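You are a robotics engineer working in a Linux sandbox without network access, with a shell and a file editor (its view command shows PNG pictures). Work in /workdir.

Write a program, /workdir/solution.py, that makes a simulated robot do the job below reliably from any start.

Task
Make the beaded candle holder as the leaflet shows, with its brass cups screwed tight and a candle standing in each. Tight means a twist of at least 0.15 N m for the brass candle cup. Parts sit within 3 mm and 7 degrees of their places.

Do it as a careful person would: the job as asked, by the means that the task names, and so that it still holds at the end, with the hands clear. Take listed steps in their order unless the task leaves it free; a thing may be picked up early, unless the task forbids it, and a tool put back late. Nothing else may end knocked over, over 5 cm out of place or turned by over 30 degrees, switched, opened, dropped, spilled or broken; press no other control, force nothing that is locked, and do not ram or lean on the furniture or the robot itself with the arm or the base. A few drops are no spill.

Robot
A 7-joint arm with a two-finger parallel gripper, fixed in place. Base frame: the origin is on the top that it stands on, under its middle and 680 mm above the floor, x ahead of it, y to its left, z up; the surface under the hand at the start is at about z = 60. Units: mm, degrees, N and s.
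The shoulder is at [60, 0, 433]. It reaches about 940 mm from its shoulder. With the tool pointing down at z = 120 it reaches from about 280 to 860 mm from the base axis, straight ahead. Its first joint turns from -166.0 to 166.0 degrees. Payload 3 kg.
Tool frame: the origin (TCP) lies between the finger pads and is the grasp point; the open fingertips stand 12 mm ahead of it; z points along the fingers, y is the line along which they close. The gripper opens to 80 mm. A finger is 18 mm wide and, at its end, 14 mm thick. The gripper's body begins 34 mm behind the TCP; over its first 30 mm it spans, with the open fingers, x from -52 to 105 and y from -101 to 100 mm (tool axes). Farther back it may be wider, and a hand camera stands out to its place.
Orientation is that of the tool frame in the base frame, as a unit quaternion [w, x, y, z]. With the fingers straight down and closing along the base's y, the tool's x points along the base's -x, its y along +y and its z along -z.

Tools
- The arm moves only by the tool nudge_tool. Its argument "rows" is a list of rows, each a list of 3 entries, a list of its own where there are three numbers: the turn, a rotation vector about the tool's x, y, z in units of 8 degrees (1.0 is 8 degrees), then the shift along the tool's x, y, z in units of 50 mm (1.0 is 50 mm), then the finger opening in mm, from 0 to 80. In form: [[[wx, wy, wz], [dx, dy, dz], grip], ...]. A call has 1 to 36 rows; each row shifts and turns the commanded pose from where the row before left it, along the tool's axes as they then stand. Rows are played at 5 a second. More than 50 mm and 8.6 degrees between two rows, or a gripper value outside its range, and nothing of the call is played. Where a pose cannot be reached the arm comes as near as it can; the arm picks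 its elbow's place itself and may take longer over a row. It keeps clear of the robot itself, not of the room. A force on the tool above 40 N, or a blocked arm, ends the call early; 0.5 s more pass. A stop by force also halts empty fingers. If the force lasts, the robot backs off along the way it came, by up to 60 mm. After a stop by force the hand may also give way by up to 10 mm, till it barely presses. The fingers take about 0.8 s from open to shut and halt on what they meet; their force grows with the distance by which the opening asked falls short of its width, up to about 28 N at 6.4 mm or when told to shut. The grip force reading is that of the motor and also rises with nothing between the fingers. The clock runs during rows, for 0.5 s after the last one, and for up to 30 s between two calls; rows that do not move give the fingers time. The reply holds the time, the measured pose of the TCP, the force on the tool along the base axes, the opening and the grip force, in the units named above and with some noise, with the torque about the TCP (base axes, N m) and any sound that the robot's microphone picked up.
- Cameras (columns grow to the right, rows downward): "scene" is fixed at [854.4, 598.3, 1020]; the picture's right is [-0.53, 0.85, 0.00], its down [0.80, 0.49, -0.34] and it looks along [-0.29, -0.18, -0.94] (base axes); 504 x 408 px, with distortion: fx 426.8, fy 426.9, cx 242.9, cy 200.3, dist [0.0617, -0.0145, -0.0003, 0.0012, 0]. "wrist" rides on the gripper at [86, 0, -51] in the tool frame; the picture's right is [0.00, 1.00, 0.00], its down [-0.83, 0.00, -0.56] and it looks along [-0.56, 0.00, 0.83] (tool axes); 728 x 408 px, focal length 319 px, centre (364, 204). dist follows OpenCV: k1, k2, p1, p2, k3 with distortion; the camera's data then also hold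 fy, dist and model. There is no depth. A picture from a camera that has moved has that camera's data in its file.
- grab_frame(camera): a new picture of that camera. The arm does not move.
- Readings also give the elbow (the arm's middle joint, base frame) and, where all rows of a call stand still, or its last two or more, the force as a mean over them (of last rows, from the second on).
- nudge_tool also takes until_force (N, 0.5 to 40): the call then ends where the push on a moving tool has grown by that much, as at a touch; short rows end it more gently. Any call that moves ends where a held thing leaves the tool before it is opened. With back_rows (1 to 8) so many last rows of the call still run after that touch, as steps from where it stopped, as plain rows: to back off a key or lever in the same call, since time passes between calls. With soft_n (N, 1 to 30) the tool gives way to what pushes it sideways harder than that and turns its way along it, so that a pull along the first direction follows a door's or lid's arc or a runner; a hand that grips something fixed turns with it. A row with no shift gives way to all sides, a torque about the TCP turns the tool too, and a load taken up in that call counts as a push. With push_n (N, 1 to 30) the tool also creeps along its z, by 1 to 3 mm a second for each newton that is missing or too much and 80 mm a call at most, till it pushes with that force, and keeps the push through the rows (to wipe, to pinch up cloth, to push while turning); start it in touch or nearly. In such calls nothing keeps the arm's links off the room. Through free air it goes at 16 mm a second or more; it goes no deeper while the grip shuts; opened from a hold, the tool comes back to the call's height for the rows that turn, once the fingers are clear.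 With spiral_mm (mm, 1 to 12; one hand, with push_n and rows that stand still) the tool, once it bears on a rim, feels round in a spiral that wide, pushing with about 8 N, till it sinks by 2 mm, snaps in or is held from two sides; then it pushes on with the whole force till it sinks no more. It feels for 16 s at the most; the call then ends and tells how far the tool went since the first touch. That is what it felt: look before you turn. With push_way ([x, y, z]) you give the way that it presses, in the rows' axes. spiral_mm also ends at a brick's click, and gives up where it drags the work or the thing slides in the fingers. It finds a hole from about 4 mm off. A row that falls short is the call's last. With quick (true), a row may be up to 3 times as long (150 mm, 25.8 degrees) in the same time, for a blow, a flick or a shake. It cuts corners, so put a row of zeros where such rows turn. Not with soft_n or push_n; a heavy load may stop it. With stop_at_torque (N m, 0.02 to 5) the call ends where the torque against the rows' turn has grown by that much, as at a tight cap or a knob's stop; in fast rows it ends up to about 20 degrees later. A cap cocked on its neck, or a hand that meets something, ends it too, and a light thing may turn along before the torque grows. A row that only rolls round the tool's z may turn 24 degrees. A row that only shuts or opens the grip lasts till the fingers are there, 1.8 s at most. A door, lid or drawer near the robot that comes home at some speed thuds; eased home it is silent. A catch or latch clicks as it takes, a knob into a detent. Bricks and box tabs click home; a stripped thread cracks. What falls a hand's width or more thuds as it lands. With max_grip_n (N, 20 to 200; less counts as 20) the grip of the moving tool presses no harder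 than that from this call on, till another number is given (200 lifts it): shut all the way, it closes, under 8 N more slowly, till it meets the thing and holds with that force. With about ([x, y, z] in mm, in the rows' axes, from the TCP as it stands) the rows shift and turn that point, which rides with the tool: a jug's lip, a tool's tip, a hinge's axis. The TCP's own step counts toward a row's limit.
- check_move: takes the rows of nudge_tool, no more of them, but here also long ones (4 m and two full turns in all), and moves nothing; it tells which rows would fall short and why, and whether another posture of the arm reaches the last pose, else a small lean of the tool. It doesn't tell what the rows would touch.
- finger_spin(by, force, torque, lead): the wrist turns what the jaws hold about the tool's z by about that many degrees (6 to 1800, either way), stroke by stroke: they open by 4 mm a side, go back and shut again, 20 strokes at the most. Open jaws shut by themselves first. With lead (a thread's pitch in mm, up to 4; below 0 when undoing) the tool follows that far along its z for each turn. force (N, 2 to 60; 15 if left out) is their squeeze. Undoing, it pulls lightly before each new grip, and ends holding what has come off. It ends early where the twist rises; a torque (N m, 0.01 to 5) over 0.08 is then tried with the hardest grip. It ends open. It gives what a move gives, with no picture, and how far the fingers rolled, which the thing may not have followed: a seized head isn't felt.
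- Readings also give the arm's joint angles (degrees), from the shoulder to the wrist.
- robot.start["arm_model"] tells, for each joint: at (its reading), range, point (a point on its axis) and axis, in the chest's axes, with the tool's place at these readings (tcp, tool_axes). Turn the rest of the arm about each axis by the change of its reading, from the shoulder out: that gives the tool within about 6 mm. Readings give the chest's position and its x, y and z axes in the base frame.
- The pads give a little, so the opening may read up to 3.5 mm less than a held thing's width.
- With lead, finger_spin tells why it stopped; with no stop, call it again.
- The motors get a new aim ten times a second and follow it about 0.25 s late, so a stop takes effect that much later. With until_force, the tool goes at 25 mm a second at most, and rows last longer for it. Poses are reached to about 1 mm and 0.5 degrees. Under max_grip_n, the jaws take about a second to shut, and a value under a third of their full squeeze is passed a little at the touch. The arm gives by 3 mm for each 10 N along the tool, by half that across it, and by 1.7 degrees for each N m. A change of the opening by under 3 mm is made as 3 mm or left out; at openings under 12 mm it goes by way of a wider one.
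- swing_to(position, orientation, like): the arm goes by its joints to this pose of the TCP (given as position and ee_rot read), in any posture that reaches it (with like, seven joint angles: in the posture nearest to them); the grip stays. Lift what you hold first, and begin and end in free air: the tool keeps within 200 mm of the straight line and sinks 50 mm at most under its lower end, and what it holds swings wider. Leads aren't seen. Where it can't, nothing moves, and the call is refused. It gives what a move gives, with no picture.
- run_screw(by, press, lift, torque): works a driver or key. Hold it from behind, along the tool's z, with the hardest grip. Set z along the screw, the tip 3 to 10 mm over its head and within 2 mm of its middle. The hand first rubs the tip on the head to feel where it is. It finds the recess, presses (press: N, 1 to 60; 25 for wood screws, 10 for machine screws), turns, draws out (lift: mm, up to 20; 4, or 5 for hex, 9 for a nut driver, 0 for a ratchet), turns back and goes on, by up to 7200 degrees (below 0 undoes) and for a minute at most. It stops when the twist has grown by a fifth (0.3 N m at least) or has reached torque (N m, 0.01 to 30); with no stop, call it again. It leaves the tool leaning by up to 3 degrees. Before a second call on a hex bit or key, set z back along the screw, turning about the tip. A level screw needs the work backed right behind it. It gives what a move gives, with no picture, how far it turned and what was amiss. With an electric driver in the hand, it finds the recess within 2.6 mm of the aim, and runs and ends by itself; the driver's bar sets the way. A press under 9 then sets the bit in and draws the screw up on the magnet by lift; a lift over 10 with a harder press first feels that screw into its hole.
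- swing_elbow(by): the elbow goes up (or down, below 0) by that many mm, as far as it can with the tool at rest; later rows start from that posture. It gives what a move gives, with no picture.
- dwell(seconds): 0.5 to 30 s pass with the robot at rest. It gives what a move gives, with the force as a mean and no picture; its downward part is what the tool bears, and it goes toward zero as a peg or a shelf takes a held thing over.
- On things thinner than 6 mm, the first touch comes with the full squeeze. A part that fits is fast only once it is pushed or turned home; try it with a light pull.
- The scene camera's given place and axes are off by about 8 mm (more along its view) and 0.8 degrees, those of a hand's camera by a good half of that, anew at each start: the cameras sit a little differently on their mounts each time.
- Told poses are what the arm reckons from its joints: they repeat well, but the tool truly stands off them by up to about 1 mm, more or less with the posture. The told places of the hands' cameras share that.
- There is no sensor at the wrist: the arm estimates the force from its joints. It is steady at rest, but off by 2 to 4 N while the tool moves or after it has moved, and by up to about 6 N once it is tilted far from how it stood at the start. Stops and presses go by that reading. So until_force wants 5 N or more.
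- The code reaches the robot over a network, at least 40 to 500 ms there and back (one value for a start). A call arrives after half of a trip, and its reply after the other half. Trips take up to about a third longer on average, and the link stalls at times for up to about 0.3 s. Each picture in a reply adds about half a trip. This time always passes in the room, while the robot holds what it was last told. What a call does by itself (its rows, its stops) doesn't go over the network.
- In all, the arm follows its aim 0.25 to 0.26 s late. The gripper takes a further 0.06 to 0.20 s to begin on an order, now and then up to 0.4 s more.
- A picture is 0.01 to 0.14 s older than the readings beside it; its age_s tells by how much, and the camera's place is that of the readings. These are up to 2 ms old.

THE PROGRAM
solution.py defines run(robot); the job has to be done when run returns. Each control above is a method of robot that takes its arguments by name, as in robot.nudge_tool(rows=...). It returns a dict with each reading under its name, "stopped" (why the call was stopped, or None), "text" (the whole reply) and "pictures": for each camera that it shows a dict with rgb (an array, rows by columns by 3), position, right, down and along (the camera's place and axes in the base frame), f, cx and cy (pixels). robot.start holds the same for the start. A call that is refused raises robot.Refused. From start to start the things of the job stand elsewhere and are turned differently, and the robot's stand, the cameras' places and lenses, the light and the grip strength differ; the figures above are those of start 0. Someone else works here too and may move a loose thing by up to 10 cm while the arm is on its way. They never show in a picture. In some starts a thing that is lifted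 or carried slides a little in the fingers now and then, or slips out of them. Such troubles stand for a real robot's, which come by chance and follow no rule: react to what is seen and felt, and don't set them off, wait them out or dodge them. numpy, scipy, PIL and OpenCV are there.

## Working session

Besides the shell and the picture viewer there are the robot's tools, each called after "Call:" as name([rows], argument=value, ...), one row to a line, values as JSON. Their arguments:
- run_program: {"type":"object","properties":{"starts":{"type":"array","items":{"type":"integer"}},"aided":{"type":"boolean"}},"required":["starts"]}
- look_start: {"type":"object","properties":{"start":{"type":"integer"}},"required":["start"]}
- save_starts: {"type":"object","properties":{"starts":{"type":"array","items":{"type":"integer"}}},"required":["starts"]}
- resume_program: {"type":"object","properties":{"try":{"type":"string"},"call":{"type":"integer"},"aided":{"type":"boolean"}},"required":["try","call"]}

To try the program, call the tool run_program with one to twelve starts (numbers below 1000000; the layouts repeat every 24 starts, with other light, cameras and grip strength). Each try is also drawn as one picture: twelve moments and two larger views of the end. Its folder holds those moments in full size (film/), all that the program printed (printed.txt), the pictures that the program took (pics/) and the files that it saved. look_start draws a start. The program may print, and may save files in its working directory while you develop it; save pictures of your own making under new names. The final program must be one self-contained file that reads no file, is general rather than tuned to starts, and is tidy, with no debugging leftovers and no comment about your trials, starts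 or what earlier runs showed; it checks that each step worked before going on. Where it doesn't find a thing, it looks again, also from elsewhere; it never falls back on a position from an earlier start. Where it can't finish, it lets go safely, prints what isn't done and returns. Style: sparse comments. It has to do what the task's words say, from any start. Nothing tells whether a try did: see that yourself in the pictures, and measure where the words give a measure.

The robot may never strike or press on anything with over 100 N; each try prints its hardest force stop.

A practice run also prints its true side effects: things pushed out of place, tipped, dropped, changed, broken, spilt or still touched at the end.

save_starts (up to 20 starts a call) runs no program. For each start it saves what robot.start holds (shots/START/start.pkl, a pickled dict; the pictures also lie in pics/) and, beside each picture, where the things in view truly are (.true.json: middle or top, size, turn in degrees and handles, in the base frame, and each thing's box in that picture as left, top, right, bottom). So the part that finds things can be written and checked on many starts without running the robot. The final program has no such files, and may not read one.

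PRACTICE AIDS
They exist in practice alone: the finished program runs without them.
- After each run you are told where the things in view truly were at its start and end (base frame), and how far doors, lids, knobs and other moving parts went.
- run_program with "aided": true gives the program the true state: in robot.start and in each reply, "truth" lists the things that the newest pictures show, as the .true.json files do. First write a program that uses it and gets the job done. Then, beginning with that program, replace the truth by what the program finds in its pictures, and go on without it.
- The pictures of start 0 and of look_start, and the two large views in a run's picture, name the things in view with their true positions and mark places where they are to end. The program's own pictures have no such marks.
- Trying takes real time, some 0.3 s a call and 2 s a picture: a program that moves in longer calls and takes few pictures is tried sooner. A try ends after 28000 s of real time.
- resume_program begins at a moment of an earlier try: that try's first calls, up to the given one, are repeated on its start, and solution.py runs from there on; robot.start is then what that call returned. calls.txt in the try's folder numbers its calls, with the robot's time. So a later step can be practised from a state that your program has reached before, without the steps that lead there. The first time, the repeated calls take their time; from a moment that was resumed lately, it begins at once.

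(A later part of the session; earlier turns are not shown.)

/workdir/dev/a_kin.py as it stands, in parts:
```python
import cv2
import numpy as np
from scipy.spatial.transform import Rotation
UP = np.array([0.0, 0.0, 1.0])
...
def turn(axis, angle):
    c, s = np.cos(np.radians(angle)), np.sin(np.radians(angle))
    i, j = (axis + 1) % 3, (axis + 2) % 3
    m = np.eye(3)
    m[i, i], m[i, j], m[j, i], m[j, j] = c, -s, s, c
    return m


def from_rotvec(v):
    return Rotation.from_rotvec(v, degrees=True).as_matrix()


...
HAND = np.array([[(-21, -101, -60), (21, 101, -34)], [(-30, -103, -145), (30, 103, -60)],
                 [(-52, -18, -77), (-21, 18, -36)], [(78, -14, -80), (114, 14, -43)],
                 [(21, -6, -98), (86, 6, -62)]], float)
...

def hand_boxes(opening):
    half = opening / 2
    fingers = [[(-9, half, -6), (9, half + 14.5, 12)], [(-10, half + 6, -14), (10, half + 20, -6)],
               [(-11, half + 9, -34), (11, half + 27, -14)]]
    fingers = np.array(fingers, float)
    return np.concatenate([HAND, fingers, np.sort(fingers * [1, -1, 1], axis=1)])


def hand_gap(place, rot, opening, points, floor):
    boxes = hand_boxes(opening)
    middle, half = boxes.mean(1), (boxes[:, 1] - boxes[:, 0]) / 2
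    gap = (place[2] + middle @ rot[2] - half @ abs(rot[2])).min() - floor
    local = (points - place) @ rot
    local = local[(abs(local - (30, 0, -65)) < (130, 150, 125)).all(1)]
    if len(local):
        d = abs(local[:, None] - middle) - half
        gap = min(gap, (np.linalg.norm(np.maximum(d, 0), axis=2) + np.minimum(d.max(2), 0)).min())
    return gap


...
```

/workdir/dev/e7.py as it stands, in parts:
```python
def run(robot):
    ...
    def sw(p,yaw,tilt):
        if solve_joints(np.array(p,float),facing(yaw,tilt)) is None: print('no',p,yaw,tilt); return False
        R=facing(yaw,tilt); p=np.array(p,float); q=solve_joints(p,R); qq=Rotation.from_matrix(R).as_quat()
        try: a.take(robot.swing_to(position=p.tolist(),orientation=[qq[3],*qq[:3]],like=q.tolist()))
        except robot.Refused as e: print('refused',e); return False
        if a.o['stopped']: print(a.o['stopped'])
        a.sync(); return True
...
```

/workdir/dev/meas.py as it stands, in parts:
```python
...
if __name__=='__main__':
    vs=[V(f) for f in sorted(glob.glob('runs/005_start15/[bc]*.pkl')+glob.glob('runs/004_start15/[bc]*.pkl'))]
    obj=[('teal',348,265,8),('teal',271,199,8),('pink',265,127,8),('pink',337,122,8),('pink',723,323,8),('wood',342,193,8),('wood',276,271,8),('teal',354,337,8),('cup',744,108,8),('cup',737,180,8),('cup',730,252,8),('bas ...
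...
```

View /workdir/v/t.png

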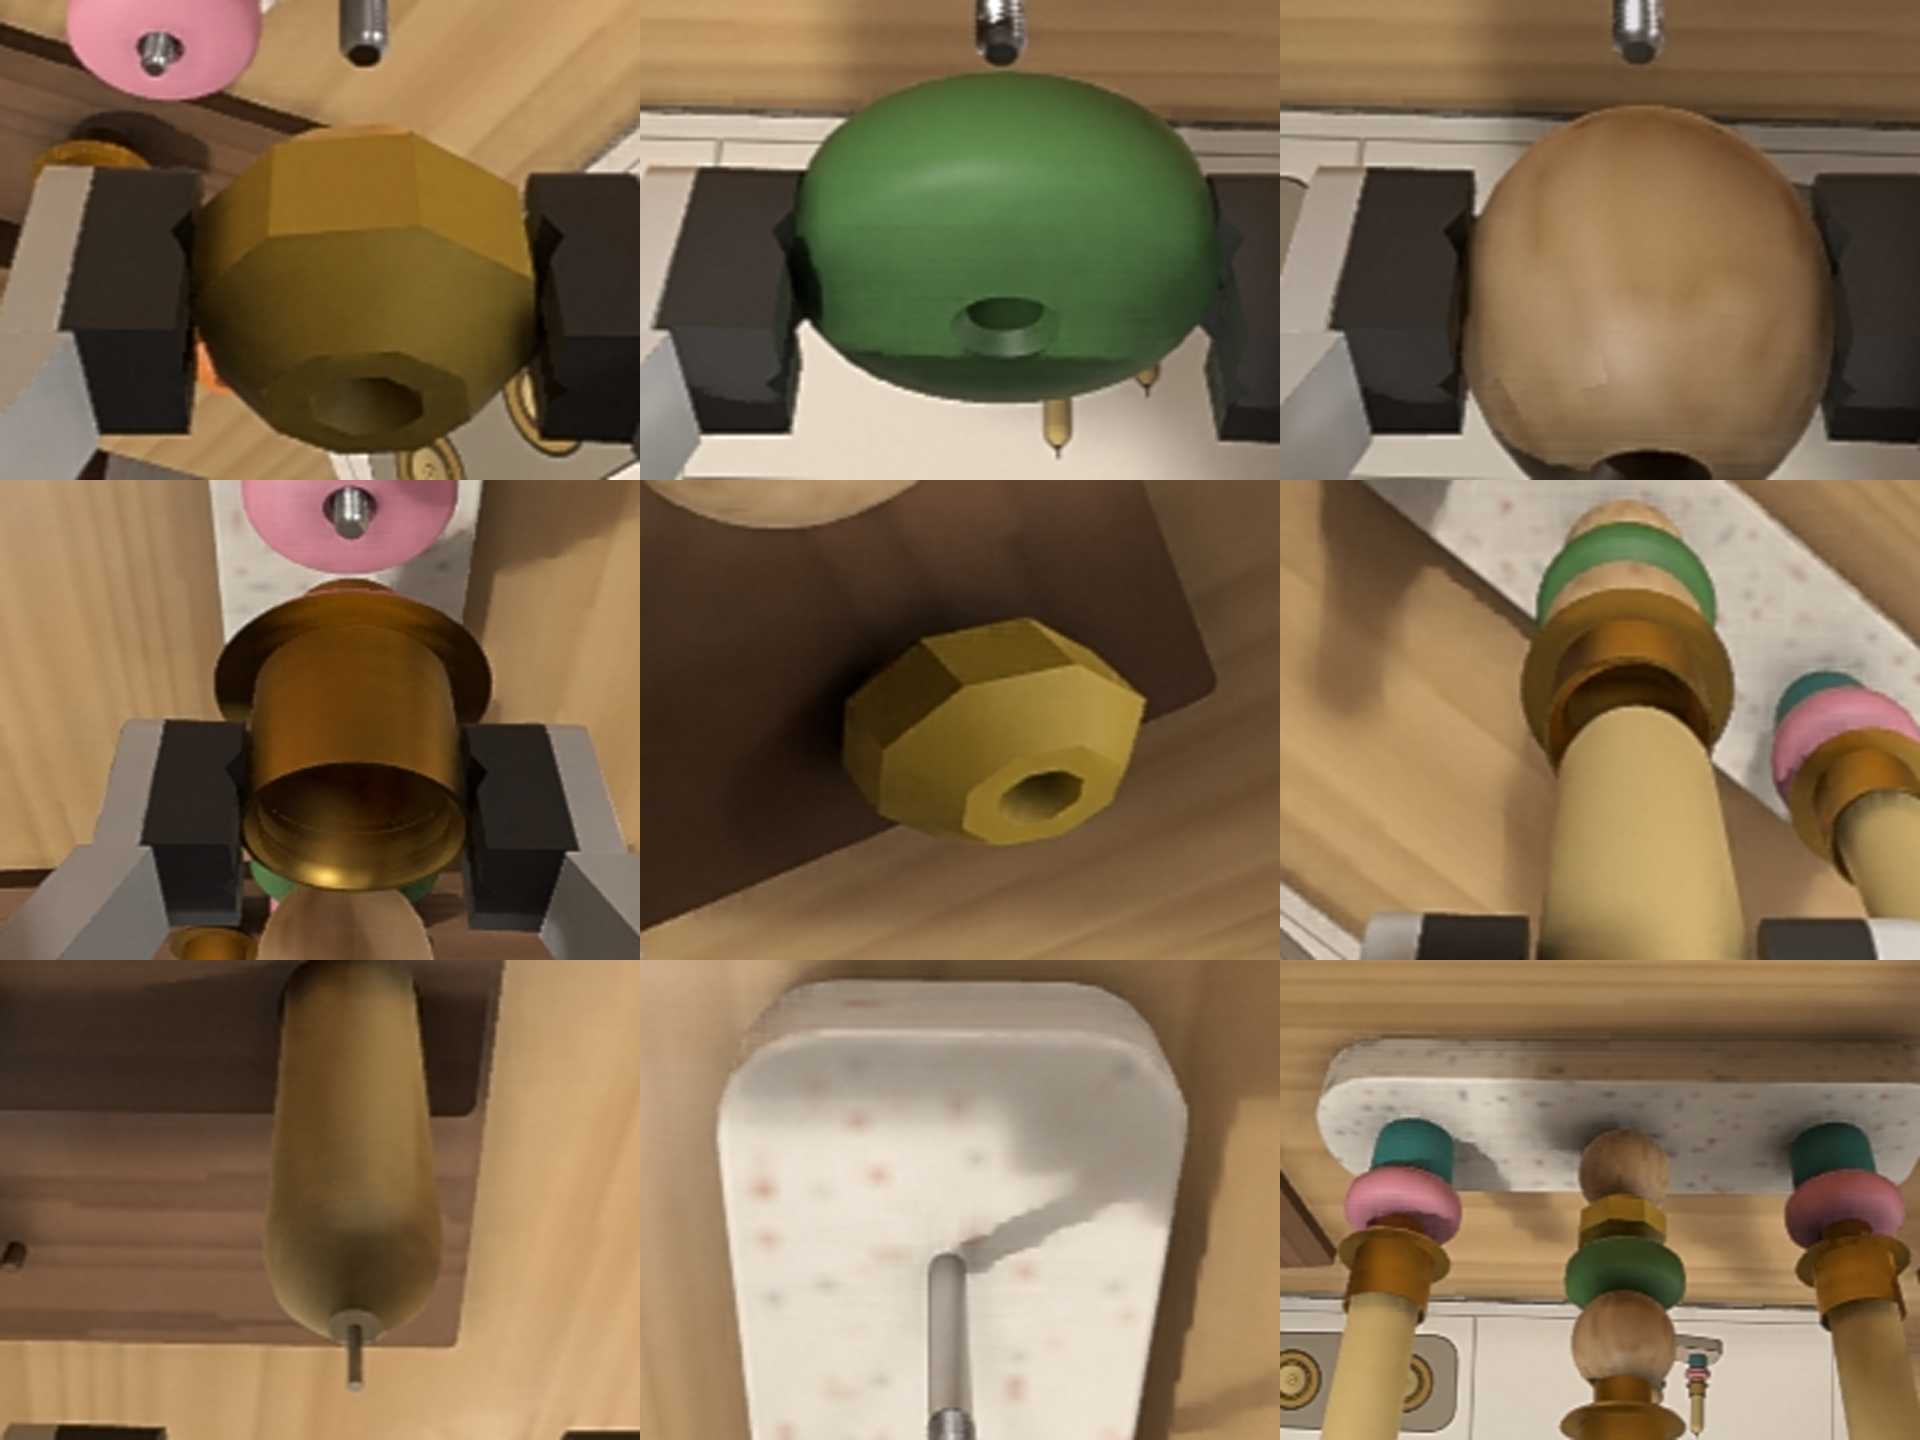

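```bash
cd /workdir; cat > dev/b_things.py <<'EOF'


# ---------------------------------------------------------------- the things

def lathe(profile, sides=40):
    angles = np.linspace(0, 2 * np.pi, sides, endpoint=False)
    return np.array([(r * np.cos(a), r * np.sin(a), z) for r, z in profile for a in angles])


def bead(half, height, sides=40):
    return lathe(half + [(r, height - z) for r, z in half], sides)


def plate(length, width, levels, radii=(2, 2)):
    points = []
    for k, (sx, sy) in enumerate([(1, 1), (-1, 1), (-1, -1), (1, -1)]):
        r = radii[sx > 0]
        for a in np.radians(np.linspace(0, 90, 12) + 90 * k):
            x, y = sx * (length / 2 - r) + r * np.cos(a), sy * (width / 2 - r) + r * np.sin(a)
            points += [(x, y, z) for z in levels]
    return np.array(points)


def sheet(width, lean, height, step=20):
    return np.array([(x, lean * s, height * s) for x in np.linspace(-width / 2, width / 2, int(width / step) + 1)
                     for s in np.linspace(0, 1, 16)])
EOF
cat > dev/c_view.py <<'EOF'


# ---------------------------------------------------------------- seeing

class Body:
    """A thing of a known kind; place is the middle of its foot."""

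    def __init__(self, kind, place, rot=np.eye(3)):
        self.kind, self.place, self.rot = kind, np.array(place, float), rot

    def at(self, local):
        return self.place + np.asarray(local, float) @ self.rot.T

    def pieces(self):
        return [self.at(piece) for piece in self.kind.pieces]

    def copy(self):
        return Body(self.kind, self.place, self.rot)

    @property
    def middle(self):
        return self.at((0, 0, self.kind.height / 2))


class Lens:
    """What is learnt about the hand's camera: the error of its mount and the colour of white."""

    def __init__(self):
        self.mount, self.white = np.zeros(6), None


class View:
    def __init__(self, picture, lens, place, rot, opening):
        self.rgb = cv2.GaussianBlur(np.asarray(picture["rgb"], np.float32), (0, 0), 0.6) + 6
        self.told_eye = np.array(picture["position"], float)
        self.told_axes = np.column_stack([picture["right"], picture["down"], picture["along"]])
        self.focal, self.centre = picture["f"], np.array([picture["cx"], picture["cy"]])
        self.lens, self.slack = lens, np.zeros(3)
        self.fingers = [place + np.array(list(product(*box.T))) @ rot.T for box in finger_boxes(opening)]
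        self.refresh()

    def refresh(self):
        self.eye = self.told_eye + self.told_axes @ self.lens.mount[:3] + self.slack
        self.axes = self.told_axes @ from_rotvec(self.lens.mount[3:])
        self.blind = np.ones(self.rgb.shape[:2], np.uint8)
        self.blind[3:-3, 3:-3] = 0
        for box in self.fingers:
            self.paint(self.blind, box, 5)

    def project(self, points):
        local = (points - self.eye) @ self.axes
        return local[..., :2] / np.maximum(local[..., 2:], 1) * self.focal + self.centre

    def hull(self, points):
        points = points[(points - self.eye) @ self.axes[:, 2] > 15]
        if len(points) < 3:
            return points[:0]
        return points[cv2.convexHull(self.project(points).astype(np.float32), returnPoints=False)[:, 0]]

    def paint(self, mask, points, rim=0):
        corners = np.round(self.project(self.hull(points))).astype(np.int32)
        if len(corners):
            cv2.fillConvexPoly(mask, corners, 1)
            if rim:
                cv2.polylines(mask, [corners], True, 1, rim)

    def colours(self, pixels):
        return cv2.remap(self.rgb, pixels.astype(np.float32), None, cv2.INTER_LINEAR, borderMode=cv2.BORDER_REPLICATE)

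    def cover(self, body, others):
        """Mask of what the fingers and nearer things hide of the body."""
        mask = self.blind.copy()
        distance = np.linalg.norm(body.middle - self.eye)
        for other in others:
            nearer = other.middle[2] > body.middle[2] if body.kind.flat else (
                not other.kind.flat and np.linalg.norm(other.middle - self.eye) < distance)
            if other is not body and nearer:
                for piece in other.pieces():
                    self.paint(mask, piece, 5)
        return mask

    def outline(self, body, mask=None, spacing=3.0):
        """Points of the body's contour and its outward normals in the picture."""
        pieces, points, normals = body.pieces(), [np.zeros((0, 3))], [np.zeros((0, 2))]
        for piece in pieces:
            ends = self.hull(piece)
            if len(ends) < 3:
                continue
            ends = np.vstack([ends, ends[:1]])
            sides = np.diff(self.project(ends), axis=0)
            lengths = np.linalg.norm(sides, axis=1)
            marks = np.r_[0, np.cumsum(lengths)]
            way = np.arange(0, marks[-1], max(spacing, marks[-1] / 3000))
            k = np.searchsorted(marks, way, "right") - 1
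            found = ends[k] + ((way - marks[k]) / lengths[k])[:, None] * (ends[k + 1] - ends[k])
            keep = np.ones(len(found), bool)
            if mask is not None:
                hidden = mask.copy()
                for other in pieces:
                    if other is not piece:
                        self.paint(hidden, other)
                keep = ~masked(hidden, self.project(found))
            points.append(found[keep])
            normals.append((sides[k] / lengths[k, None] @ [[0, -1], [1, 0]])[keep])
        return np.concatenate(points), np.concatenate(normals)

    def edges(self, kind, pixels, normals, reach):
        """How far along each normal the picture's edge lies; nan where there is none."""
        steps = np.arange(-reach - 3, reach + 3.01, 0.5)
        line = pixels[:, None] + steps[:, None] * normals[:, None]
        side = normals[:, None, ::-1] * (1, -1)
        strip = (self.colours(line - side) + self.colours(line) + self.colours(line + side)) / 3
        strength = contrast((strip[:, 2:] - strip[:, :-2]) / strip.mean(1, keepdims=True))[:, 3:-3]
        like = kind.likeness(strip / self.lens.white)
        steps = steps[4:-4]
        weight = (0.25 + like[:, :-8] * (1 - 0.6 * like[:, 8:])) * np.exp(-0.5 * (steps / reach) ** 2)
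        peak = (strength[:, 1:-1] >= strength[:, :-2]) & (strength[:, 1:-1] >= strength[:, 2:])
        k = np.argmax(peak * (np.minimum(strength, 0.25 + 0.2 * strength) * weight)[:, 1:-1], axis=1) + 1
        a, b, c = (strength[np.arange(len(k)), k + j] for j in (-1, 0, 1))
        offsets = steps[k] + 0.25 * (a - c) / np.minimum(a - 2 * b + c, -1e-9)
        return np.where((b >= np.maximum(a, c)) & (b > 0.03), offsets, np.nan)

    def measure(self, body, others, reach):
        """Contour points, their misses in pixels and the pixels gained per mm of shift."""
        points, normals = self.outline(body, self.cover(body, others))
        if len(points) < 8:
            return np.zeros((0, 3)), np.zeros(0), np.zeros((0, 3))
        pixels = self.project(points)
        depth = (points - self.eye) @ self.axes[:, 2]
        gain = np.column_stack([normals * self.focal, -((pixels - self.centre) * normals).sum(1)]) / depth[:, None]
        return points, self.edges(body.kind, pixels, normals, reach), gain @ self.axes.T


def masked(mask, pixels):
    column = np.clip(np.round(pixels[..., 0]), 0, mask.shape[1] - 1).astype(int)
    row = np.clip(np.round(pixels[..., 1]), 0, mask.shape[0] - 1).astype(int)
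    return mask[row, column] > 0


def contrast(change):
    """Size of a relative change of colour, with shading counting less than hue."""
    shade = change.mean(-1)
    return np.sqrt(5 * ((change - shade[..., None]) ** 2).sum(-1) + 0.3 * shade ** 2)


class Loose:
    """Bodies that move as one, with the shifts and turns (one sigma each) that they are free to make."""

    def __init__(self, bodies, shifts, turns=(), pivot=None):
        self.bodies, self.pivot = bodies, bodies[0].middle if pivot is None else np.array(pivot)
        self.ways = np.array([np.r_[s, 0, 0, 0] for s in shifts] + [np.r_[0, 0, 0, t] for t in turns])

    def columns(self, points, gain):
        return np.hstack([gain, np.radians(np.cross(points - self.pivot, gain))]) @ self.ways.T

    def move(self, amounts, lift):
        step = amounts @ self.ways
        shift, rot = step[:3] + lift * UP, from_rotvec(step[3:])
        for body in self.bodies:
            body.place, body.rot = self.pivot + shift + rot @ (body.place - self.pivot), rot @ body.rot
        self.pivot = self.pivot + shift


def resting(bodies):
    kind = bodies[0].kind
    turns = [] if kind.round and abs(bodies[0].rot[2, 2]) > 0.99 else [20 * UP]
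    return Loose(bodies, [(20, 0, 0), (0, 20, 0)], turns)


def fit(views, groups, others, reaches=(8, 4, 2, 2), calibrate=False):
    """Moves the groups till their contours lie on the edges. When calibrating, the camera's mount
    and the height of everything are free too; the change of height is returned."""
    starts = np.cumsum([0] + [len(group.ways) for group in groups])
    extra = np.r_[30, 5, 5, 5, 1, 1, 1, np.full(3 * len(views), 0.3)] if calibrate else np.zeros(0)
    n = starts[-1]
    total, raised = np.zeros(n + len(extra)), 0.0
    for reach in reaches:
        rows, misses = [], []
        for (v, view), (g, group) in product(enumerate(views), enumerate(groups)):
            for body in group.bodies:
                points, miss, gain = view.measure(body, others, reach)
                seen = ~np.isnan(miss)
                points, gain = points[seen], gain[seen]
                block = np.zeros((len(points), len(total)))
                block[:, starts[g]:starts[g + 1]] = group.columns(points, gain)
                if calibrate:
                    spin = np.radians(np.cross(points - view.eye, gain))
                    block[:, n:n + 7] = np.hstack([gain[:, 2:], -gain @ view.axes, -spin @ view.axes])
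                    block[:, n + 7 + 3 * v:n + 10 + 3 * v] = -gain
                    block[:, n:] *= extra
                rows.append(block)
                misses.append(miss[seen])
        rows, misses, step = np.concatenate(rows), np.concatenate(misses), np.zeros(len(total))
        for scale in (reach, reach / 2, reach / 3, reach / 4):
            weight = 0.16 / (1 + ((misses - rows @ step) / scale) ** 2)
            step = np.linalg.solve(rows.T * weight @ rows + np.eye(len(total)), rows.T @ (weight * misses) - total)
        total += step
        change = step[n:] * extra
        for g, group in enumerate(groups):
            group.move(step[starts[g]:starts[g + 1]], change[0] if calibrate else 0)
        if calibrate:
            raised += change[0]
            views[0].lens.mount += change[1:7]
            for view, slack in zip(views, change[7:].reshape(-1, 3)):
                view.slack += slack
                view.refresh()
    return raised


def agreement(views, body, others):
    """The share of the body's visible contour that lies on an edge, and the length of that contour."""
    misses = np.concatenate([view.measure(body, others, 3)[1] for view in views])
    return (float((abs(np.nan_to_num(misses, nan=9)) < 1.0).mean()) if len(misses) else 0.0), len(misses)
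EOF
python3 - <<'EOF'
import re
s=open('/workdir/dev/a_kin.py').read()
s=s.replace("import cv2\n","from itertools import product\n\nimport cv2\n",1)
old=s[s.index("def hand_boxes"):s.index("def hand_gap")]
new='''def finger_boxes(opening):
    half = opening / 2
    boxes = np.array([[(-9, half, -6), (9, half + 14.5, 12)], [(-10, half + 6, -14), (10, half + 20, -6)],
                      [(-11, half + 9, -34), (11, half + 27, -14)]], float)
    return np.concatenate([boxes, np.sort(boxes * [1, -1, 1], axis=1)])


'''
s=s.replace(old,new).replace("boxes = hand_boxes(opening)","boxes = np.concatenate([HAND, finger_boxes(opening)])")
open('/workdir/dev/a_kin.py','w').write(s)
EOF
cat > dev/shapefit.py <<'EOF'
import pickle,glob,sys,time,json
exec(''.join(open(f'/workdir/dev/{f}.py').read() for f in ('a_kin','b_things','c_view')))
np.set_printoptions(precision=2,suppress=True,linewidth=200)
class K:
    def __init__(s,name,f,p,height,flat=False,round=True): s.name,s.f,s.p,s.height,s.flat,s.round=name,f,np.array(p,float),height,flat,round; s.build()
    def build(s): s.pieces=s.f(s.p)
    def likeness(s,c): return np.zeros(c.shape[:-1])
def arc(r,zc,h,n=6,a0=0): return [(r[0]+(r[1]-r[0])*np.cos(a),zc-h*np.sin(a)) for a in np.radians(np.linspace(a0,90,n))]
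KS={
'drum':K('drum',lambda p:[bead([(p[0]-p[2],p[3]),(p[0]-.3*p[2],p[3]+.3*p[1]),(p[0],p[3]+p[1])],24)],[14.7,2,2,0],24),
'saucer':K('saucer',lambda p:[bead([(p[0],8),(p[1],6),(p[2],4.2),(p[3],2.6),(p[4],1.2),(p[5],0.1)],16)],[20.3,20,19,17,13,7],16),
'ball':K('ball',lambda p:[bead([(p[0],15),(p[1],11.5),(p[2],8),(p[3],5),(p[4],2.5),(p[5],0)],30)],[17,16.6,15.5,13.7,11.4,8],30),
'facet':K('facet',lambda p:[bead([(p[0],p[1]),(p[2],p[3])],22,8)],[16,6,8,0],22,round=False),
'cup':K('cup',lambda p:[lathe([(p[0],0),(p[0],11)]),lathe([(p[1],p[2]),(p[1],p[3])]),lathe([(p[4],13),(p[4],p[5])])],[8,19,11.5,13,13.3,33],33),
'candle':K('candle',lambda p:[lathe([(p[0]-p[1],0),(p[0],p[2]),(p[0],p[3]),(p[4],p[3]+5),(p[5],p[6])])],[11.1,1.5,3,66,9,3.5,78],78),
'base':K('base',lambda p:[plate(p[0],p[1],[p[2]],(p[3],p[4]))],[229,65,23,18,30],24,True,False),
'board':K('board',lambda p:[plate(p[0],p[1],[p[2],p[3]])],[132,272,0,8],8,True,False),
'rod':K('rod',lambda p:[lathe([(p[0],-46),(p[0],-p[1]),(p[2],p[3])],16)],[3,1.5,1.8,0],-10),
'leaflet':K('leaflet',lambda p:[sheet(p[0],p[1],p[2])],[420,140,265],265,False,False)}
def kind(n):
    for w,k in [('drum','drum'),('saucer','saucer'),('ball','ball'),('faceted','facet'),('cup','cup'),('beeswax','candle'),('terrazzo','base'),(' board','board'),('leaflet','leaflet')]:
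        if w in n: return KS[k]
def load(f,lens):
    d=pickle.load(open(f,'rb')); v=View(d['pic'],lens,d['p'],d['R'],d['w']); v.name=f; v.d=d; return v
def draw(v,bodies,others,z=2):
    im=cv2.resize(np.clip(v.rgb[...,::-1]-6,0,255).astype(np.uint8),None,fx=z,fy=z,interpolation=cv2.INTER_CUBIC)
    for b in bodies:
        P,m,g=v.measure(b,others,3)
        for p,e in zip(v.project(P),m): cv2.circle(im,tuple(np.round((p*z+(z-1)/2)*8).astype(int)),7,(255,0,0) if abs(e)<1 else (0,0,255),-1,cv2.LINE_AA,3)
    return im
def world(s):
    T=pickle.load(open(f'runs/016_start{s}/truth.pkl','rb')); B=[]
    for t in T:
        k=kind(t['name'])
        if k is None: continue
        b=Body(k,t['centre'][:2]+[t['foot_top_z'][0]],turn(2,t['yaw'])); b.name=t['name']
        if k.name=='leaflet': b.place=b.at((0,-96.5,0))
        b.true=b.place.copy(); B.append(b)
    return B
if __name__=='__main__':
    W={}
    for s in (0,1,2,3,7,9,10,12,13,19,20,22):
        lens=Lens(); lens.white=np.ones(3)*200; t0=time.time()
        V=[load(f,lens) for f in sorted(glob.glob(f'runs/016_start{s}/[tcb]*[0-9].pkl'))]
        B=world(s); base=[b for b in B if b.kind.name=='base'][0]
        rods=[Body(KS['rod'],base.at((x,0,z))) for x,z in((-78,70),(0,128),(78,70),(0,82))]
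        use=[b for b in B if b.kind.name not in('leaflet','candle')]; O=[b for b in B if b.kind.name!='leaflet']+rods
        G=[resting([b]+(rods if b is base else [])) for b in use]
        dz=fit(V[-4:],G,O,(10,6,3),True); dz+=fit(V,G,O,(6,4,2,2),True)
        for b in B:
            if b not in use: b.place[2]+=dz; fit(V,[resting([b])],O)
        E=np.array([b.place-b.true for b in use])
        print(s,'dz %.2f'%dz,lens.mount,'err',E.mean(0)[:2],E.std(0)[:2],'slack',np.std([v.slack for v in V],0),{b.kind.name:round(agreement(V,b,O)[0],2) for b in B+rods},'%.1f'%(time.time()-t0))
        W[s]=(lens.mount,[(v.name,v.slack) for v in V],[(b.kind.name,getattr(b,'name','rod'),b.place,b.rot) for b in B+rods])
        if s in(1,12): cv2.imwrite(f'v/fit{s}.png',np.vstack([np.hstack([draw(V[i],B+rods,O,1.3) for i in r]) for r in((0,1),(2,5),(10,11))]))
    pickle.dump(W,open('dev/W.pkl','wb'))
EOF
python3 dev/shapefit.py
```

```text
0 dz -1.37 [-5.13 -0.6  -0.35  0.17 -0.19  0.7 ] err [0.02 1.77] [0.66 0.56] slack [0.21 0.18 0.1 ] {'drum': 0.98, 'saucer': 0.7, 'ball': 0.8, 'facet': 0.57, 'candle': 0.63, 'cup': 0.63, 'leaflet': 0.39, 'base': 0.83, 'board': 0.92, 'rod': 0.87} 4.7
1 dz -1.18 [ 4.23  0.5  -1.34  0.4   0.11  0.12] err [0.54 0.78] [0.51 0.57] slack [0.11 0.09 0.08] {'drum': 0.99, 'saucer': 0.66, 'ball': 0.9, 'facet': 0.58, 'candle': 0.59, 'cup': 0.76, 'base': 0.93, 'leaflet': 0.48, 'board': 0.95, 'rod': 0.81} 4.4
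2 dz -0.66 [-6.05  0.26  1.05 -0.22  0.06 -0.05] err [-0.75  1.78] [0.69 0.49] slack [0.18 0.23 0.22] {'drum': 0.93, 'saucer': 0.65, 'ball': 0.82, 'facet': 0.59, 'candle': 0.62, 'cup': 0.68, 'leaflet': 0.49, 'base': 0.89, 'board': 0.87, 'rod': 0.73} 4.6
3 dz -1.43 [-1.5  -3.4  -5.6  -0.12 -0.1  -0.12] err [-0.71 -0.86] [0.47 0.62] slack [0.14 0.1  0.08] {'drum': 0.95, 'saucer': 0.81, 'ball': 0.86, 'facet': 0.71, 'candle': 0.67, 'cup': 0.8, 'board': 0.84, 'leaflet': 0.61, 'base': 0.95, 'rod': 0.84} 4.6
7 dz -1.33 [-0.86 -2.15  2.26  0.42  0.47 -0.08] err [-0.73  0.89] [0.45 0.28] slack [0.09 0.11 0.08] {'drum': 1.0, 'saucer': 0.77, 'ball': 0.82, 'facet': 0.64, 'candle': 0.62, 'cup': 0.83, 'leaflet': 0.41, 'base': 0.92, 'board': 0.82, 'rod': 0.89} 3.7
9 dz -0.92 [ 0.09  2.02 -8.64  0.23 -0.07 -0.04] err [0.25 0.92] [0.25 0.33] slack [0.1  0.12 0.07] {'drum': 0.99, 'ball': 0.9, 'facet': 0.7, 'saucer': 0.83, 'candle': 0.67, 'cup': 0.83, 'base': 0.95, 'leaflet': 0.56, 'board': 0.96, 'rod': 0.82} 3.6
10 dz -1.60 [ 1.48  3.12 -6.43  0.22  0.13  0.01] err [ 0.53 -1.22] [0.35 0.59] slack [0.15 0.15 0.09] {'drum': 0.99, 'ball': 0.92, 'facet': 0.57, 'saucer': 0.82, 'candle': 0.59, 'cup': 0.76, 'base': 0.96, 'leaflet': 0.6, 'board': 0.98, 'rod': 0.84} 3.5Traceback (most recent call last):
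  File "/workdir/dev/shapefit.py", line 51, in <module>
    if b not in use: b.place[2]+=dz; fit(V,[resting([b])],O)
                                     ~~~^^^^^^^^^^^^^^^^^^^^
  File "<string>", line 353, in fit
  File "<string>", line 297, in measure
  File "<string>", line 267, in outline
IndexError: index 14 is out of bounds for axis 0 with size 14
```

```bash
cd /workdir; sed -i 's/way = np.arange(0, marks\[-1\], max/way = np.arange(0, marks[-1] - 0.01, max/' dev/c_view.py; cat > dev/shapefit2.py <<'EOF'
import sys; sys.path.insert(0,'dev')
from shapefit import *
S={}
for s in (0,1,2,3,7,9,10,12,13,19,20,22,15):
    lens=Lens(); lens.white=np.ones(3)*200
    if s==15:
        V=[load(f,lens) for f in sorted(glob.glob('runs/005_start15/[bc]*.pkl')+glob.glob('runs/004_start15/[bc]*.pkl'))]; T={}
        for v in V:
            for t in v.d['truth'] or []: T[(t['name'],tuple(t['centre']))]=t
        import os; os.makedirs('runs/016_start15',exist_ok=True); pickle.dump(list(T.values()),open('runs/016_start15/truth.pkl','wb')); lens.mount[:]=[-3.15,-1.9,-.3,-.5,-.68,-.48]
        for v in V: v.refresh()
    else: V=[load(f,lens) for f in sorted(glob.glob(f'runs/016_start{s}/[tcb]*[0-9].pkl'))]
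    B=world(s); base=[b for b in B if b.kind.name=='base'][0]
    rods=[Body(KS['rod'],base.at((x,0,z))) for x,z in((-78,70),(0,128),(78,70),(0,82))]
    O=[b for b in B if b.kind.name!='leaflet']+rods
    G=[resting([b]+(rods[:3] if b is base else [])) for b in B]
    G0=[g for g in G if g.bodies[0].kind.name!='leaflet']
    dz=fit(V[-4:],G0,O,(10,6,3),True); dz+=fit(V,G0,O,(6,4,2),True)
    for g in G:
        if g not in G0: g.move(np.zeros(3),dz); fit(V,[g],O)
    S[s]=[V,G,O,dz]
off=np.cumsum([0]+[len(k.p) for k in KS.values()]); off=dict(zip(KS,off)),off[-1]; off,ns=off
p0=np.concatenate([k.p for k in KS.values()])
for it in range(5):
    H=np.eye(ns)/4; bb=(p0-np.concatenate([k.p for k in KS.values()]))/4; keep={}
    pert={n:[k.f(k.p+.1*np.eye(len(k.p))[j]) for j in range(len(k.p))] for n,k in KS.items()}
    for s,(V,G,O,dz) in S.items():
        st=np.cumsum([0]+[len(g.ways) for g in G]); n=st[-1]; extra=np.r_[.6,5,5,5,1,1,1,np.full(3*len(V),.3)]; m=n+len(extra); R=[];M=[]
        for vi,v in enumerate(V):
            for gi,g in enumerate(G):
                for b in g.bodies:
                    P,miss,gain=v.measure(b,O,3 if it<2 or b.kind.name=='leaflet' else 2); ok=~np.isnan(miss); P,miss,gain=P[ok],miss[ok],gain[ok]
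                    if not len(P): continue
                    r=np.zeros((len(P),m+ns)); r[:,st[gi]:st[gi+1]]=g.columns(P,gain)
                    r[:,n:n+7]=np.hstack([gain[:,2:],-gain@v.axes,-np.radians(np.cross(P-v.eye,gain))@v.axes]); r[:,n+7+3*vi:n+10+3*vi]=-gain; r[:,n:m]*=extra
                    L=(P-b.place)@b.rot; gl=gain@b.rot; allp=np.concatenate(b.kind.pieces); pid=np.repeat(np.arange(len(b.kind.pieces)),[len(x) for x in b.kind.pieces])
                    d=gl@allp.T-(gl*L).sum(1)[:,None]
                    hs=np.stack([d[:,pid==i].max(1) for i in range(pid.max()+1)],1); pi=abs(hs).argmin(1)
                    near=(pid[None]==pi[:,None])&(d>-.02)
                    w=near/(np.linalg.norm(L[:,None]-allp[None],axis=2)+1e-3); w/=w.sum(1,keepdims=True)+1e-12
                    for j,pp in enumerate(pert[b.kind.name]):
                        dd=(np.concatenate(pp)-allp)/.1; r[:,m+off[b.kind.name]+j]=((w@dd)*gl).sum(1)
                    if b.kind.name=='leaflet': r[:,n:m]=0
                    R.append(r); M.append(miss)
        R=np.concatenate(R); M=np.concatenate(M); w=.16/(1+(M/.8)**2); A=R.T*w@R; b=R.T@(w*M); A[:m,:m]+=np.eye(m)
        b[n]-=dz/.6; b[n+7:m]-=np.concatenate([v.slack for v in V])/.3
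        X=np.linalg.solve(A[:m,:m],np.c_[A[:m,m:],b[:m]]); H+=A[m:,m:]-A[m:,:m]@X[:,:-1]; bb+=b[m:]-A[m:,:m]@X[:,-1]; keep[s]=(X,st,extra,np.median(abs(M)))
    d=np.linalg.solve(H,bb)
    for n,k in KS.items(): k.p+=d[off[n]:off[n]+len(k.p)]; k.build()
    for s,(V,G,O,dz) in S.items():
        X,st,extra,_=keep[s]; x=X[:,-1]-X[:,:-1]@d; c=x[st[-1]:]*extra
        for gi,g in enumerate(G): g.move(x[st[gi]:st[gi+1]],c[0])
        S[s][3]+=c[0]; V[0].lens.mount+=c[1:7]
        for v,sl in zip(V,c[7:].reshape(-1,3)): v.slack+=sl; v.refresh()
    print(it,np.array([k[3] for k in keep.values()]),np.array([x[3] for x in S.values()]),flush=True)
for n,k in KS.items(): print(n,k.p,np.sqrt(np.diag(np.linalg.inv(H)))[off[n]:off[n]+len(k.p)])
W={s:(V[0].lens.mount,[(v.name,v.slack) for v in V],[(b.kind.name,getattr(b,'name','rod'),b.place,b.rot) for g in G for b in g.bodies]) for s,(V,G,O,dz) in S.items()}
pickle.dump((W,{n:k.p for n,k in KS.items()}),open('dev/W.pkl','wb'))
V,G,O,_=S[15]; B=[b for g in G for b in g.bodies]; cv2.imwrite('v/t.png',np.vstack([np.hstack([draw(V[i],B,O,1.3) for i in r]) for r in((4,12),(14,17),(20,22))]))
EOF
time python3 dev/shapefit2.py
```

```text
0 [0.48 0.36 0.48 0.34 0.3  0.28 0.35 0.4  0.33 0.3  0.37 0.32 0.34] [-0.74 -0.63 -0.34 -0.82 -0.7  -0.43 -0.78 -1.43 -0.74 -0.83 -0.52 -0.86 -0.29]
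1 [0.34 0.26 0.41 0.23 0.2  0.19 0.24 0.27 0.23 0.21 0.26 0.23 0.25] [-0.72 -0.59 -0.24 -0.76 -0.65 -0.39 -0.71 -1.22 -0.65 -0.77 -0.43 -0.76 -0.28]
2 [0.31 0.24 0.34 0.22 0.19 0.18 0.22 0.22 0.21 0.19 0.22 0.21 0.22] [-0.71 -0.59 -0.18 -0.75 -0.65 -0.39 -0.72 -1.12 -0.63 -0.74 -0.35 -0.73 -0.3 ]
3 [0.29 0.24 0.3  0.21 0.18 0.18 0.22 0.2  0.2  0.19 0.22 0.21 0.22] [-0.74 -0.6  -0.14 -0.77 -0.66 -0.4  -0.73 -1.09 -0.63 -0.74 -0.33 -0.72 -0.32]
4 [0.28 0.23 0.28 0.21 0.18 0.18 0.21 0.2  0.19 0.19 0.2  0.2  0.21] [-0.75 -0.6  -0.08 -0.77 -0.68 -0.41 -0.74 -1.09 -0.63 -0.75 -0.32 -0.73 -0.33]
drum [14.72  2.73  1.76  0.38] [0.04 0.38 0.28 0.18]
saucer [20.35 20.16 19.87 18.55 13.    7.  ] [0.06 0.06 0.03 0.06 2.   2.  ]
ball [16.87 16.55 15.42 13.63 11.27  7.63] [0.07 0.05 0.05 0.07 0.12 0.36]
facet [15.96  6.49  9.41  0.11] [0.07 0.14 0.54 0.41]
cup [ 9.1  18.66 10.67 13.04 12.82 32.72] [0.15 0.04 0.13 0.16 0.06 0.11]
candle [11.02  2.13  9.14 73.1   7.37  3.78 78.67] [0.02 0.12 0.7  0.24 0.37 1.92 1.48]
base [229.47  65.59  22.28  16.37  28.43] [0.09 0.04 0.05 0.17 0.16]
board [131.87 271.87   0.02   7.73] [0.07 0.09 0.06 0.07]
rod [ 2.74  1.82  1.73 -0.3 ] [0.02 0.19 0.49 0.54]
leaflet [421.67 140.45 263.18] [0.12 0.21 0.27]
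real	1m40.668s
user	1m55.496s
sys	0m1.570s
```

View /workdir/v/t.png

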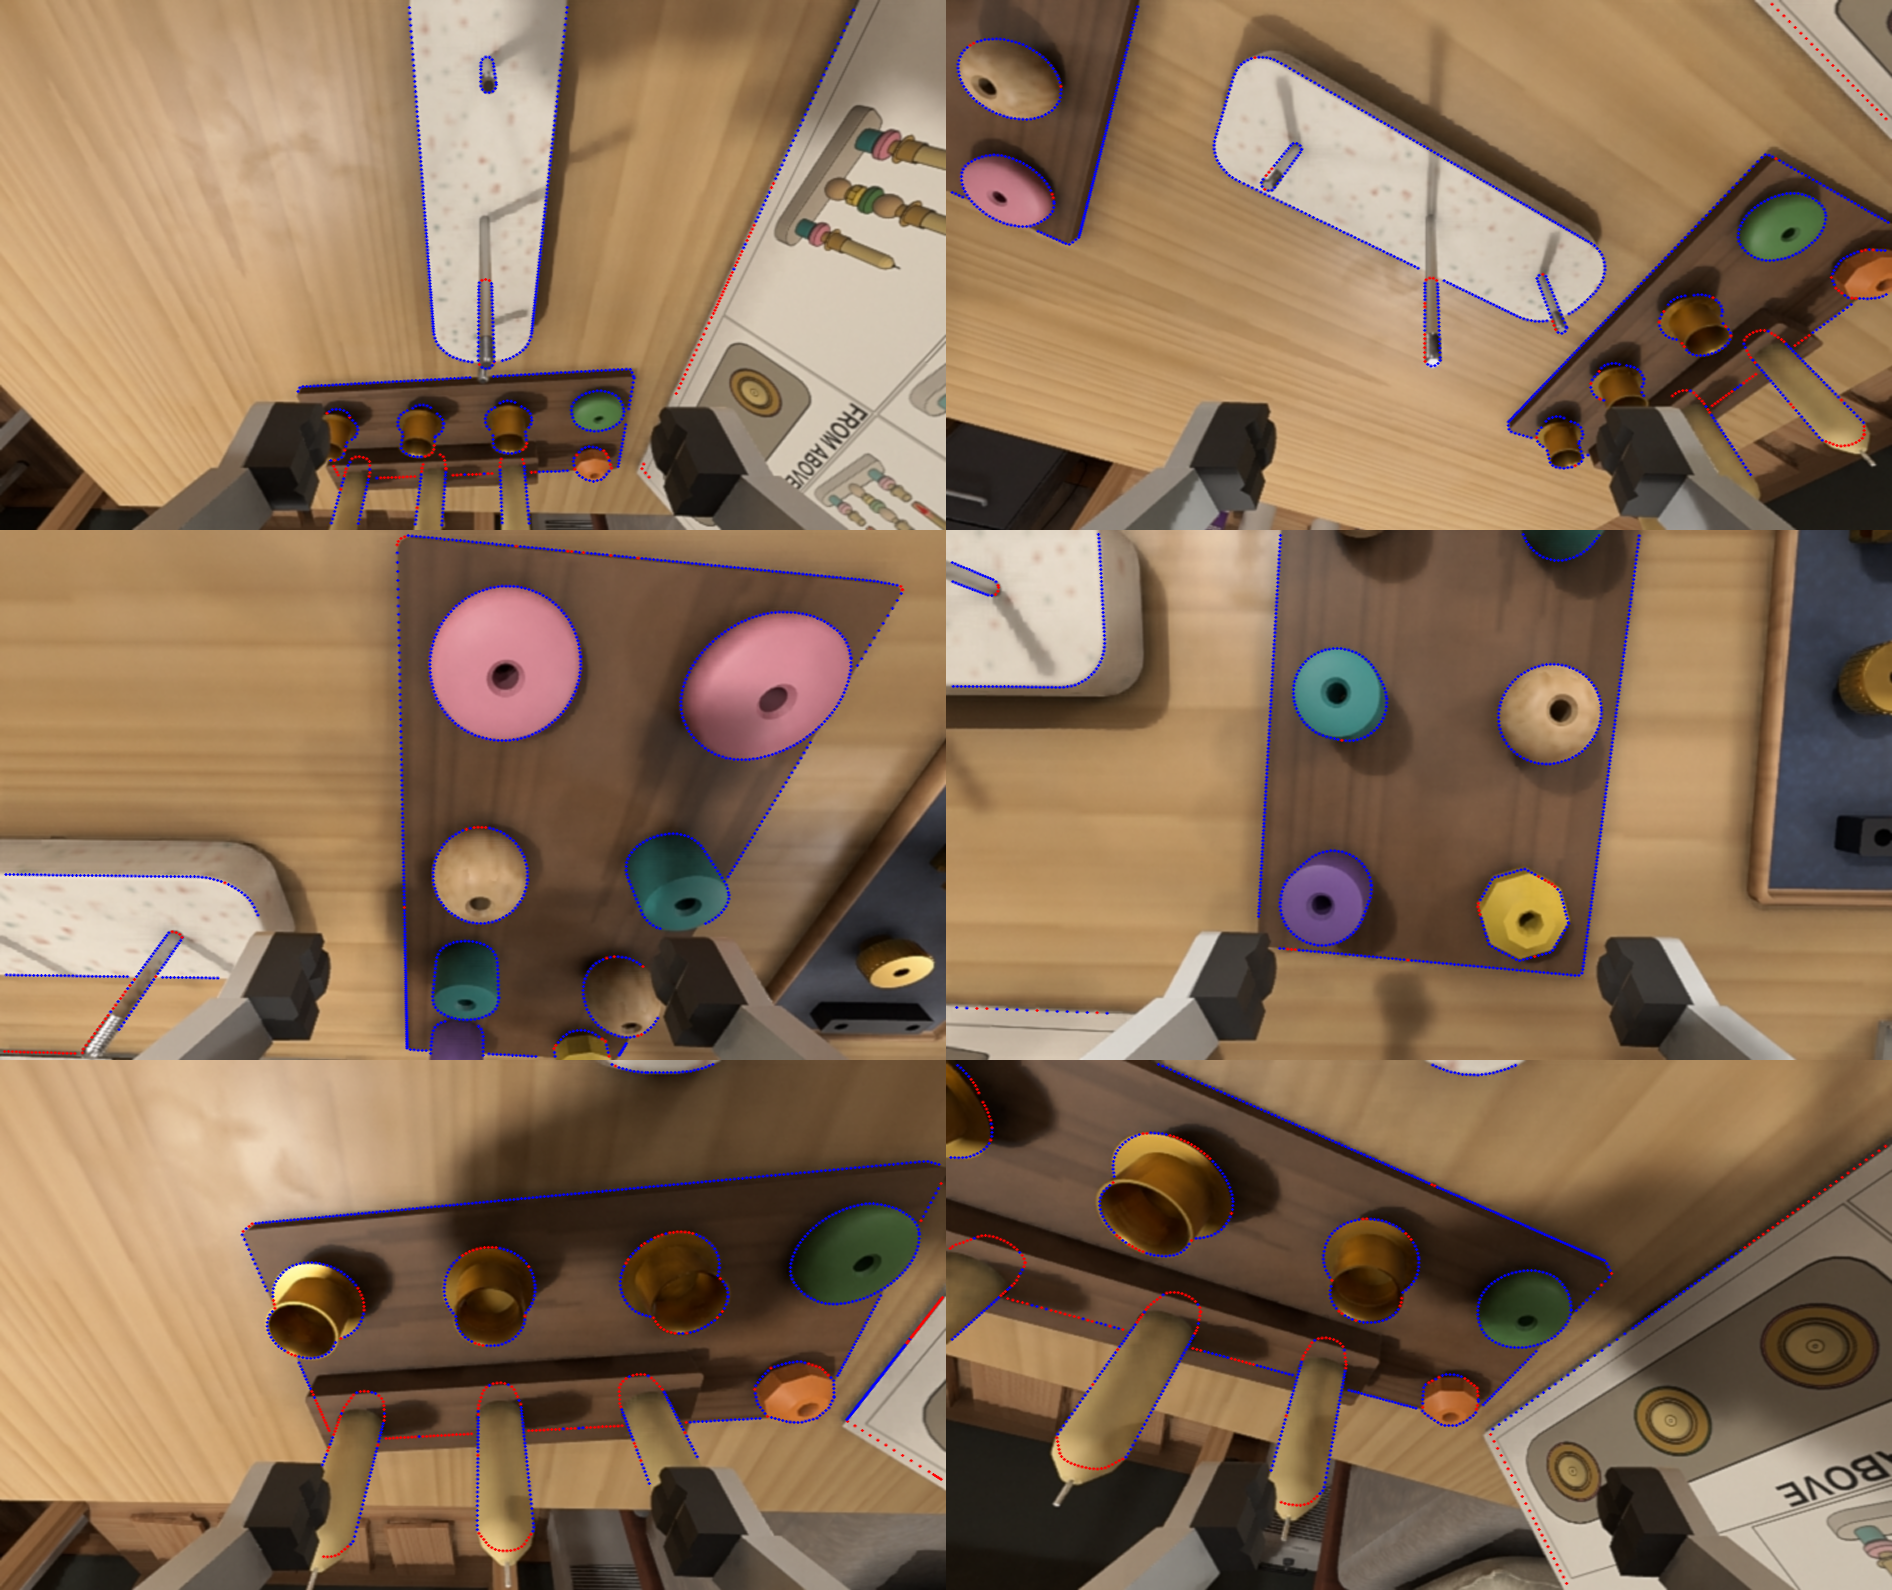

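```bash
cd /workdir; python3 - <<'EOF'
s=open('dev/shapefit.py').read()
s=s.replace("[20.3,20,19,17,13,7]","[20.35,20.2,19.6,18.4,16.4,12]").replace("(p[4],p[3]+5),(p[5],p[6])])],[11.1,1.5,3,66,9,3.5,78],78)","(p[4],80),(p[5],p[6])])],[11.1,1.5,3,74,8.5,3.5,86],86)")
s=s.replace("b.true=b.place.copy();","b.true=b.place.copy(); b.sunk=19*(k.name=='candle');")
s=s.replace("[229,65,23,18,30]","[229.4,65.6,22.3,16.4,28.4]").replace("[8,19,11.5,13,13.3,33]","[9,18.7,10.7,13,12.9,32.8]")
open('dev/shapefit.py','w').write(s)
s=open('dev/c_view.py').read()
s=s.replace('''place is the middle of its foot."""

    def __init__(self, kind, place, rot=np.eye(3)):
        self.kind, self.place, self.rot = kind, np.array(place, float), rot
''','''place is the middle of its foot, and its lowest `sunk` mm are out of sight."""

    def __init__(self, kind, place, rot=np.eye(3), sunk=0):
        self.kind, self.place, self.rot, self.sunk = kind, np.array(place, float), rot, sunk
''').replace("return Body(self.kind, self.place, self.rot)","return Body(self.kind, self.place, self.rot, self.sunk)")
s=s.replace("keep = np.ones(len(found), bool)","keep = (found - body.place) @ body.rot[:, 2] > (body.sunk or -np.inf)").replace("keep = ~masked(hidden","keep &= ~masked(hidden")
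open('dev/c_view.py','w').write(s)
EOF
python3 dev/shapefit2.py | tail -11
cat > dev/colours.py <<'EOF'
import sys; sys.path.insert(0,'dev')
from shapefit import *
import shapefit
W,P=pickle.load(open('dev/W.pkl','rb'))
for n,k in KS.items(): k.p=P[n]; k.build()
D={}
for s,(mount,vs,bs) in W.items():
    lens=Lens(); lens.mount=mount; V=[load(f,lens) for f,_ in vs]
    B=[Body(KS[k],p,r) for k,n,p,r in bs]; names=[n.split()[0] if 'board' not in n else 'board' for k,n,p,r in bs]; O=[b for b in B if b.kind.name!='leaflet']; d={}
    for v in V:
        allm=v.blind.copy()
        for b,n in zip(B,names):
            m=np.zeros_like(v.blind); bb=b
            if n=='beeswax': v.paint(m,b.at(b.kind.pieces[0].clip((-99,-99,20),99)))
            else:
                for p in b.pieces(): v.paint(m,p)
            for p in b.pieces(): v.paint(allm,p,9)
            m=(cv2.erode(m,np.ones((3,3)))>0)&(v.cover(b,O)==0); x=v.rgb[m]
            if len(x): d.setdefault(n,[]).append(x[np.random.randint(len(x),size=min(len(x),600))])
        base=B[names.index('terrazzo')]; m=np.zeros_like(v.blind); v.paint(m,base.at(plate(560,300,[0])+[0,-50,0])); x=v.rgb[(m>0)&(allm==0)]
        if len(x): d.setdefault('table',[]).append(x[np.random.randint(len(x),size=600)])
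    d={k:np.concatenate(x) for k,x in d.items()}; D[s]=d
    top=np.concatenate([v.rgb[v.blind==0] for v in V if 'top' in v.name or s==15]); w=np.median(top[top[:,2]>np.percentile(top[:,2],93)],0); d['white']=w
    print(s,'base',np.median(d['terrazzo'],0).round(),'top',w.round(),'table',np.median(d['table'],0).round(),np.median(d['table'],0)/w,np.median(d['terrazzo'],0)/w)
pickle.dump(D,open('dev/colours.pkl','wb'))
import matplotlib; matplotlib.use('Agg'); import matplotlib.pyplot as plt
fig,ax=plt.subplots(1,3,figsize=(20,9))
col=dict(teal='c',pink='hotpink',wooden='tan',yellow='gold',green='g',purple='purple',orange='orangered',brass='olive',beeswax='lime',terrazzo='gray',board='saddlebrown',table='r')
for n,c in col.items():
    x=np.concatenate([d[n]/d['white'] for d in D.values() if n in d]); x=x[np.random.randint(len(x),size=1500)]; l=np.log(x); a=l[:,0]-l[:,1]; b=l[:,1]-l[:,2]; y=l.mean(1)
    ax[0].scatter(a,b,s=2,c=c); ax[1].scatter(y,b,s=2,c=c); ax[2].scatter(y,a,s=2,c=c)
    print(n,np.percentile(a,[5,50,95]),np.percentile(b,[5,50,95]),np.percentile(y,[5,50,95]))
plt.tight_layout(); plt.savefig('v/t.png',dpi=90)
EOF
python3 dev/colours.py
```

```text
4 [0.27 0.23 0.22 0.21 0.17 0.17 0.19 0.19 0.18 0.18 0.2  0.19 0.2 ] [-0.76 -0.6  -0.08 -0.8  -0.69 -0.44 -0.77 -1.1  -0.65 -0.78 -0.34 -0.74 -0.33]
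drum [14.72  2.73  1.77  0.38] [0.04 0.38 0.28 0.18]
saucer [20.36 20.16 19.88 18.57 16.46 12.  ] [0.05 0.07 0.03 0.06 0.21 2.  ]
ball [16.87 16.55 15.43 13.64 11.28  7.63] [0.07 0.05 0.05 0.07 0.12 0.36]
facet [15.97  6.44  9.49  0.27] [0.07 0.13 0.59 0.44]
cup [ 9.15 18.57 10.6  13.21 12.79 32.7 ] [0.15 0.04 0.13 0.16 0.06 0.11]
candle [11.02  1.5   3.   74.18  8.77  3.18 85.65] [0.03 2.   2.   0.27 0.1  0.45 0.36]
base [229.46  65.59  22.3   16.35  28.42] [0.09 0.04 0.05 0.17 0.16]
board [131.88 271.88   0.05   7.75] [0.07 0.09 0.06 0.07]
rod [ 2.74  1.76  1.71 -0.25] [0.02 0.19 0.51 0.55]
leaflet [422.03 140.51 263.21] [0.12 0.21 0.27]
0 base [215. 204. 186.] top [207. 194. 176.] table [184. 149. 106.] [0.89 0.77 0.6 ] [1.04 1.05 1.06]
1 base [236. 224. 221.] top [245. 232. 228.] table [200. 163. 125.] [0.82 0.7  0.55] [0.96 0.96 0.97]
2 base [220. 214. 198.] top [213. 205. 187.] table [190. 157. 113.] [0.89 0.76 0.6 ] [1.03 1.04 1.05]
3 base [224. 208. 188.] top [235. 219. 198.] table [187. 148. 103.] [0.8  0.68 0.52] [0.95 0.95 0.95]
7 base [228. 220. 202.] top [225. 217. 198.] table [198. 164. 118.] [0.88 0.75 0.6 ] [1.01 1.01 1.02]
9 base [254. 241. 219.] top [250. 236. 214.] table [214. 171. 119.] [0.86 0.72 0.56] [1.02 1.02 1.02]
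10 base [223. 213. 197.] top [241. 231. 213.] table [195. 159. 113.] [0.81 0.69 0.53] [0.92 0.92 0.92]
12 base [258. 237. 213.] top [260. 240. 212.] table [226. 175. 122.] [0.87 0.73 0.58] [0.99 0.99 1.  ]
13 base [229. 224. 212.] top [228. 221. 208.] table [195. 163. 121.] [0.86 0.74 0.59] [1.   1.01 1.02]
19 base [237. 227. 207.] top [238. 227. 205.] table [208. 168. 120.] [0.87 0.74 0.58] [0.99 1.   1.01]
20 base [221. 205. 184.] top [246. 228. 205.] table [192. 151. 103.] [0.78 0.66 0.51] [0.9 0.9 0.9]
22 base [253. 247. 226.] top [251. 242. 218.] table [223. 184. 131.] [0.89 0.76 0.6 ] [1.01 1.02 1.04]
15 base [220. 208. 191.] top [226. 213. 195.] table [184. 148. 103.] [0.82 0.69 0.53] [0.97 0.98 0.98]Traceback (most recent call last):
  File "/workdir/dev/colours.py", line 26, in <module>
    import matplotlib; matplotlib.use('Agg'); import matplotlib.pyplot as plt
    ^^^^^^^^^^^^^^^^^
ModuleNotFoundError: No module named 'matplotlib'
```

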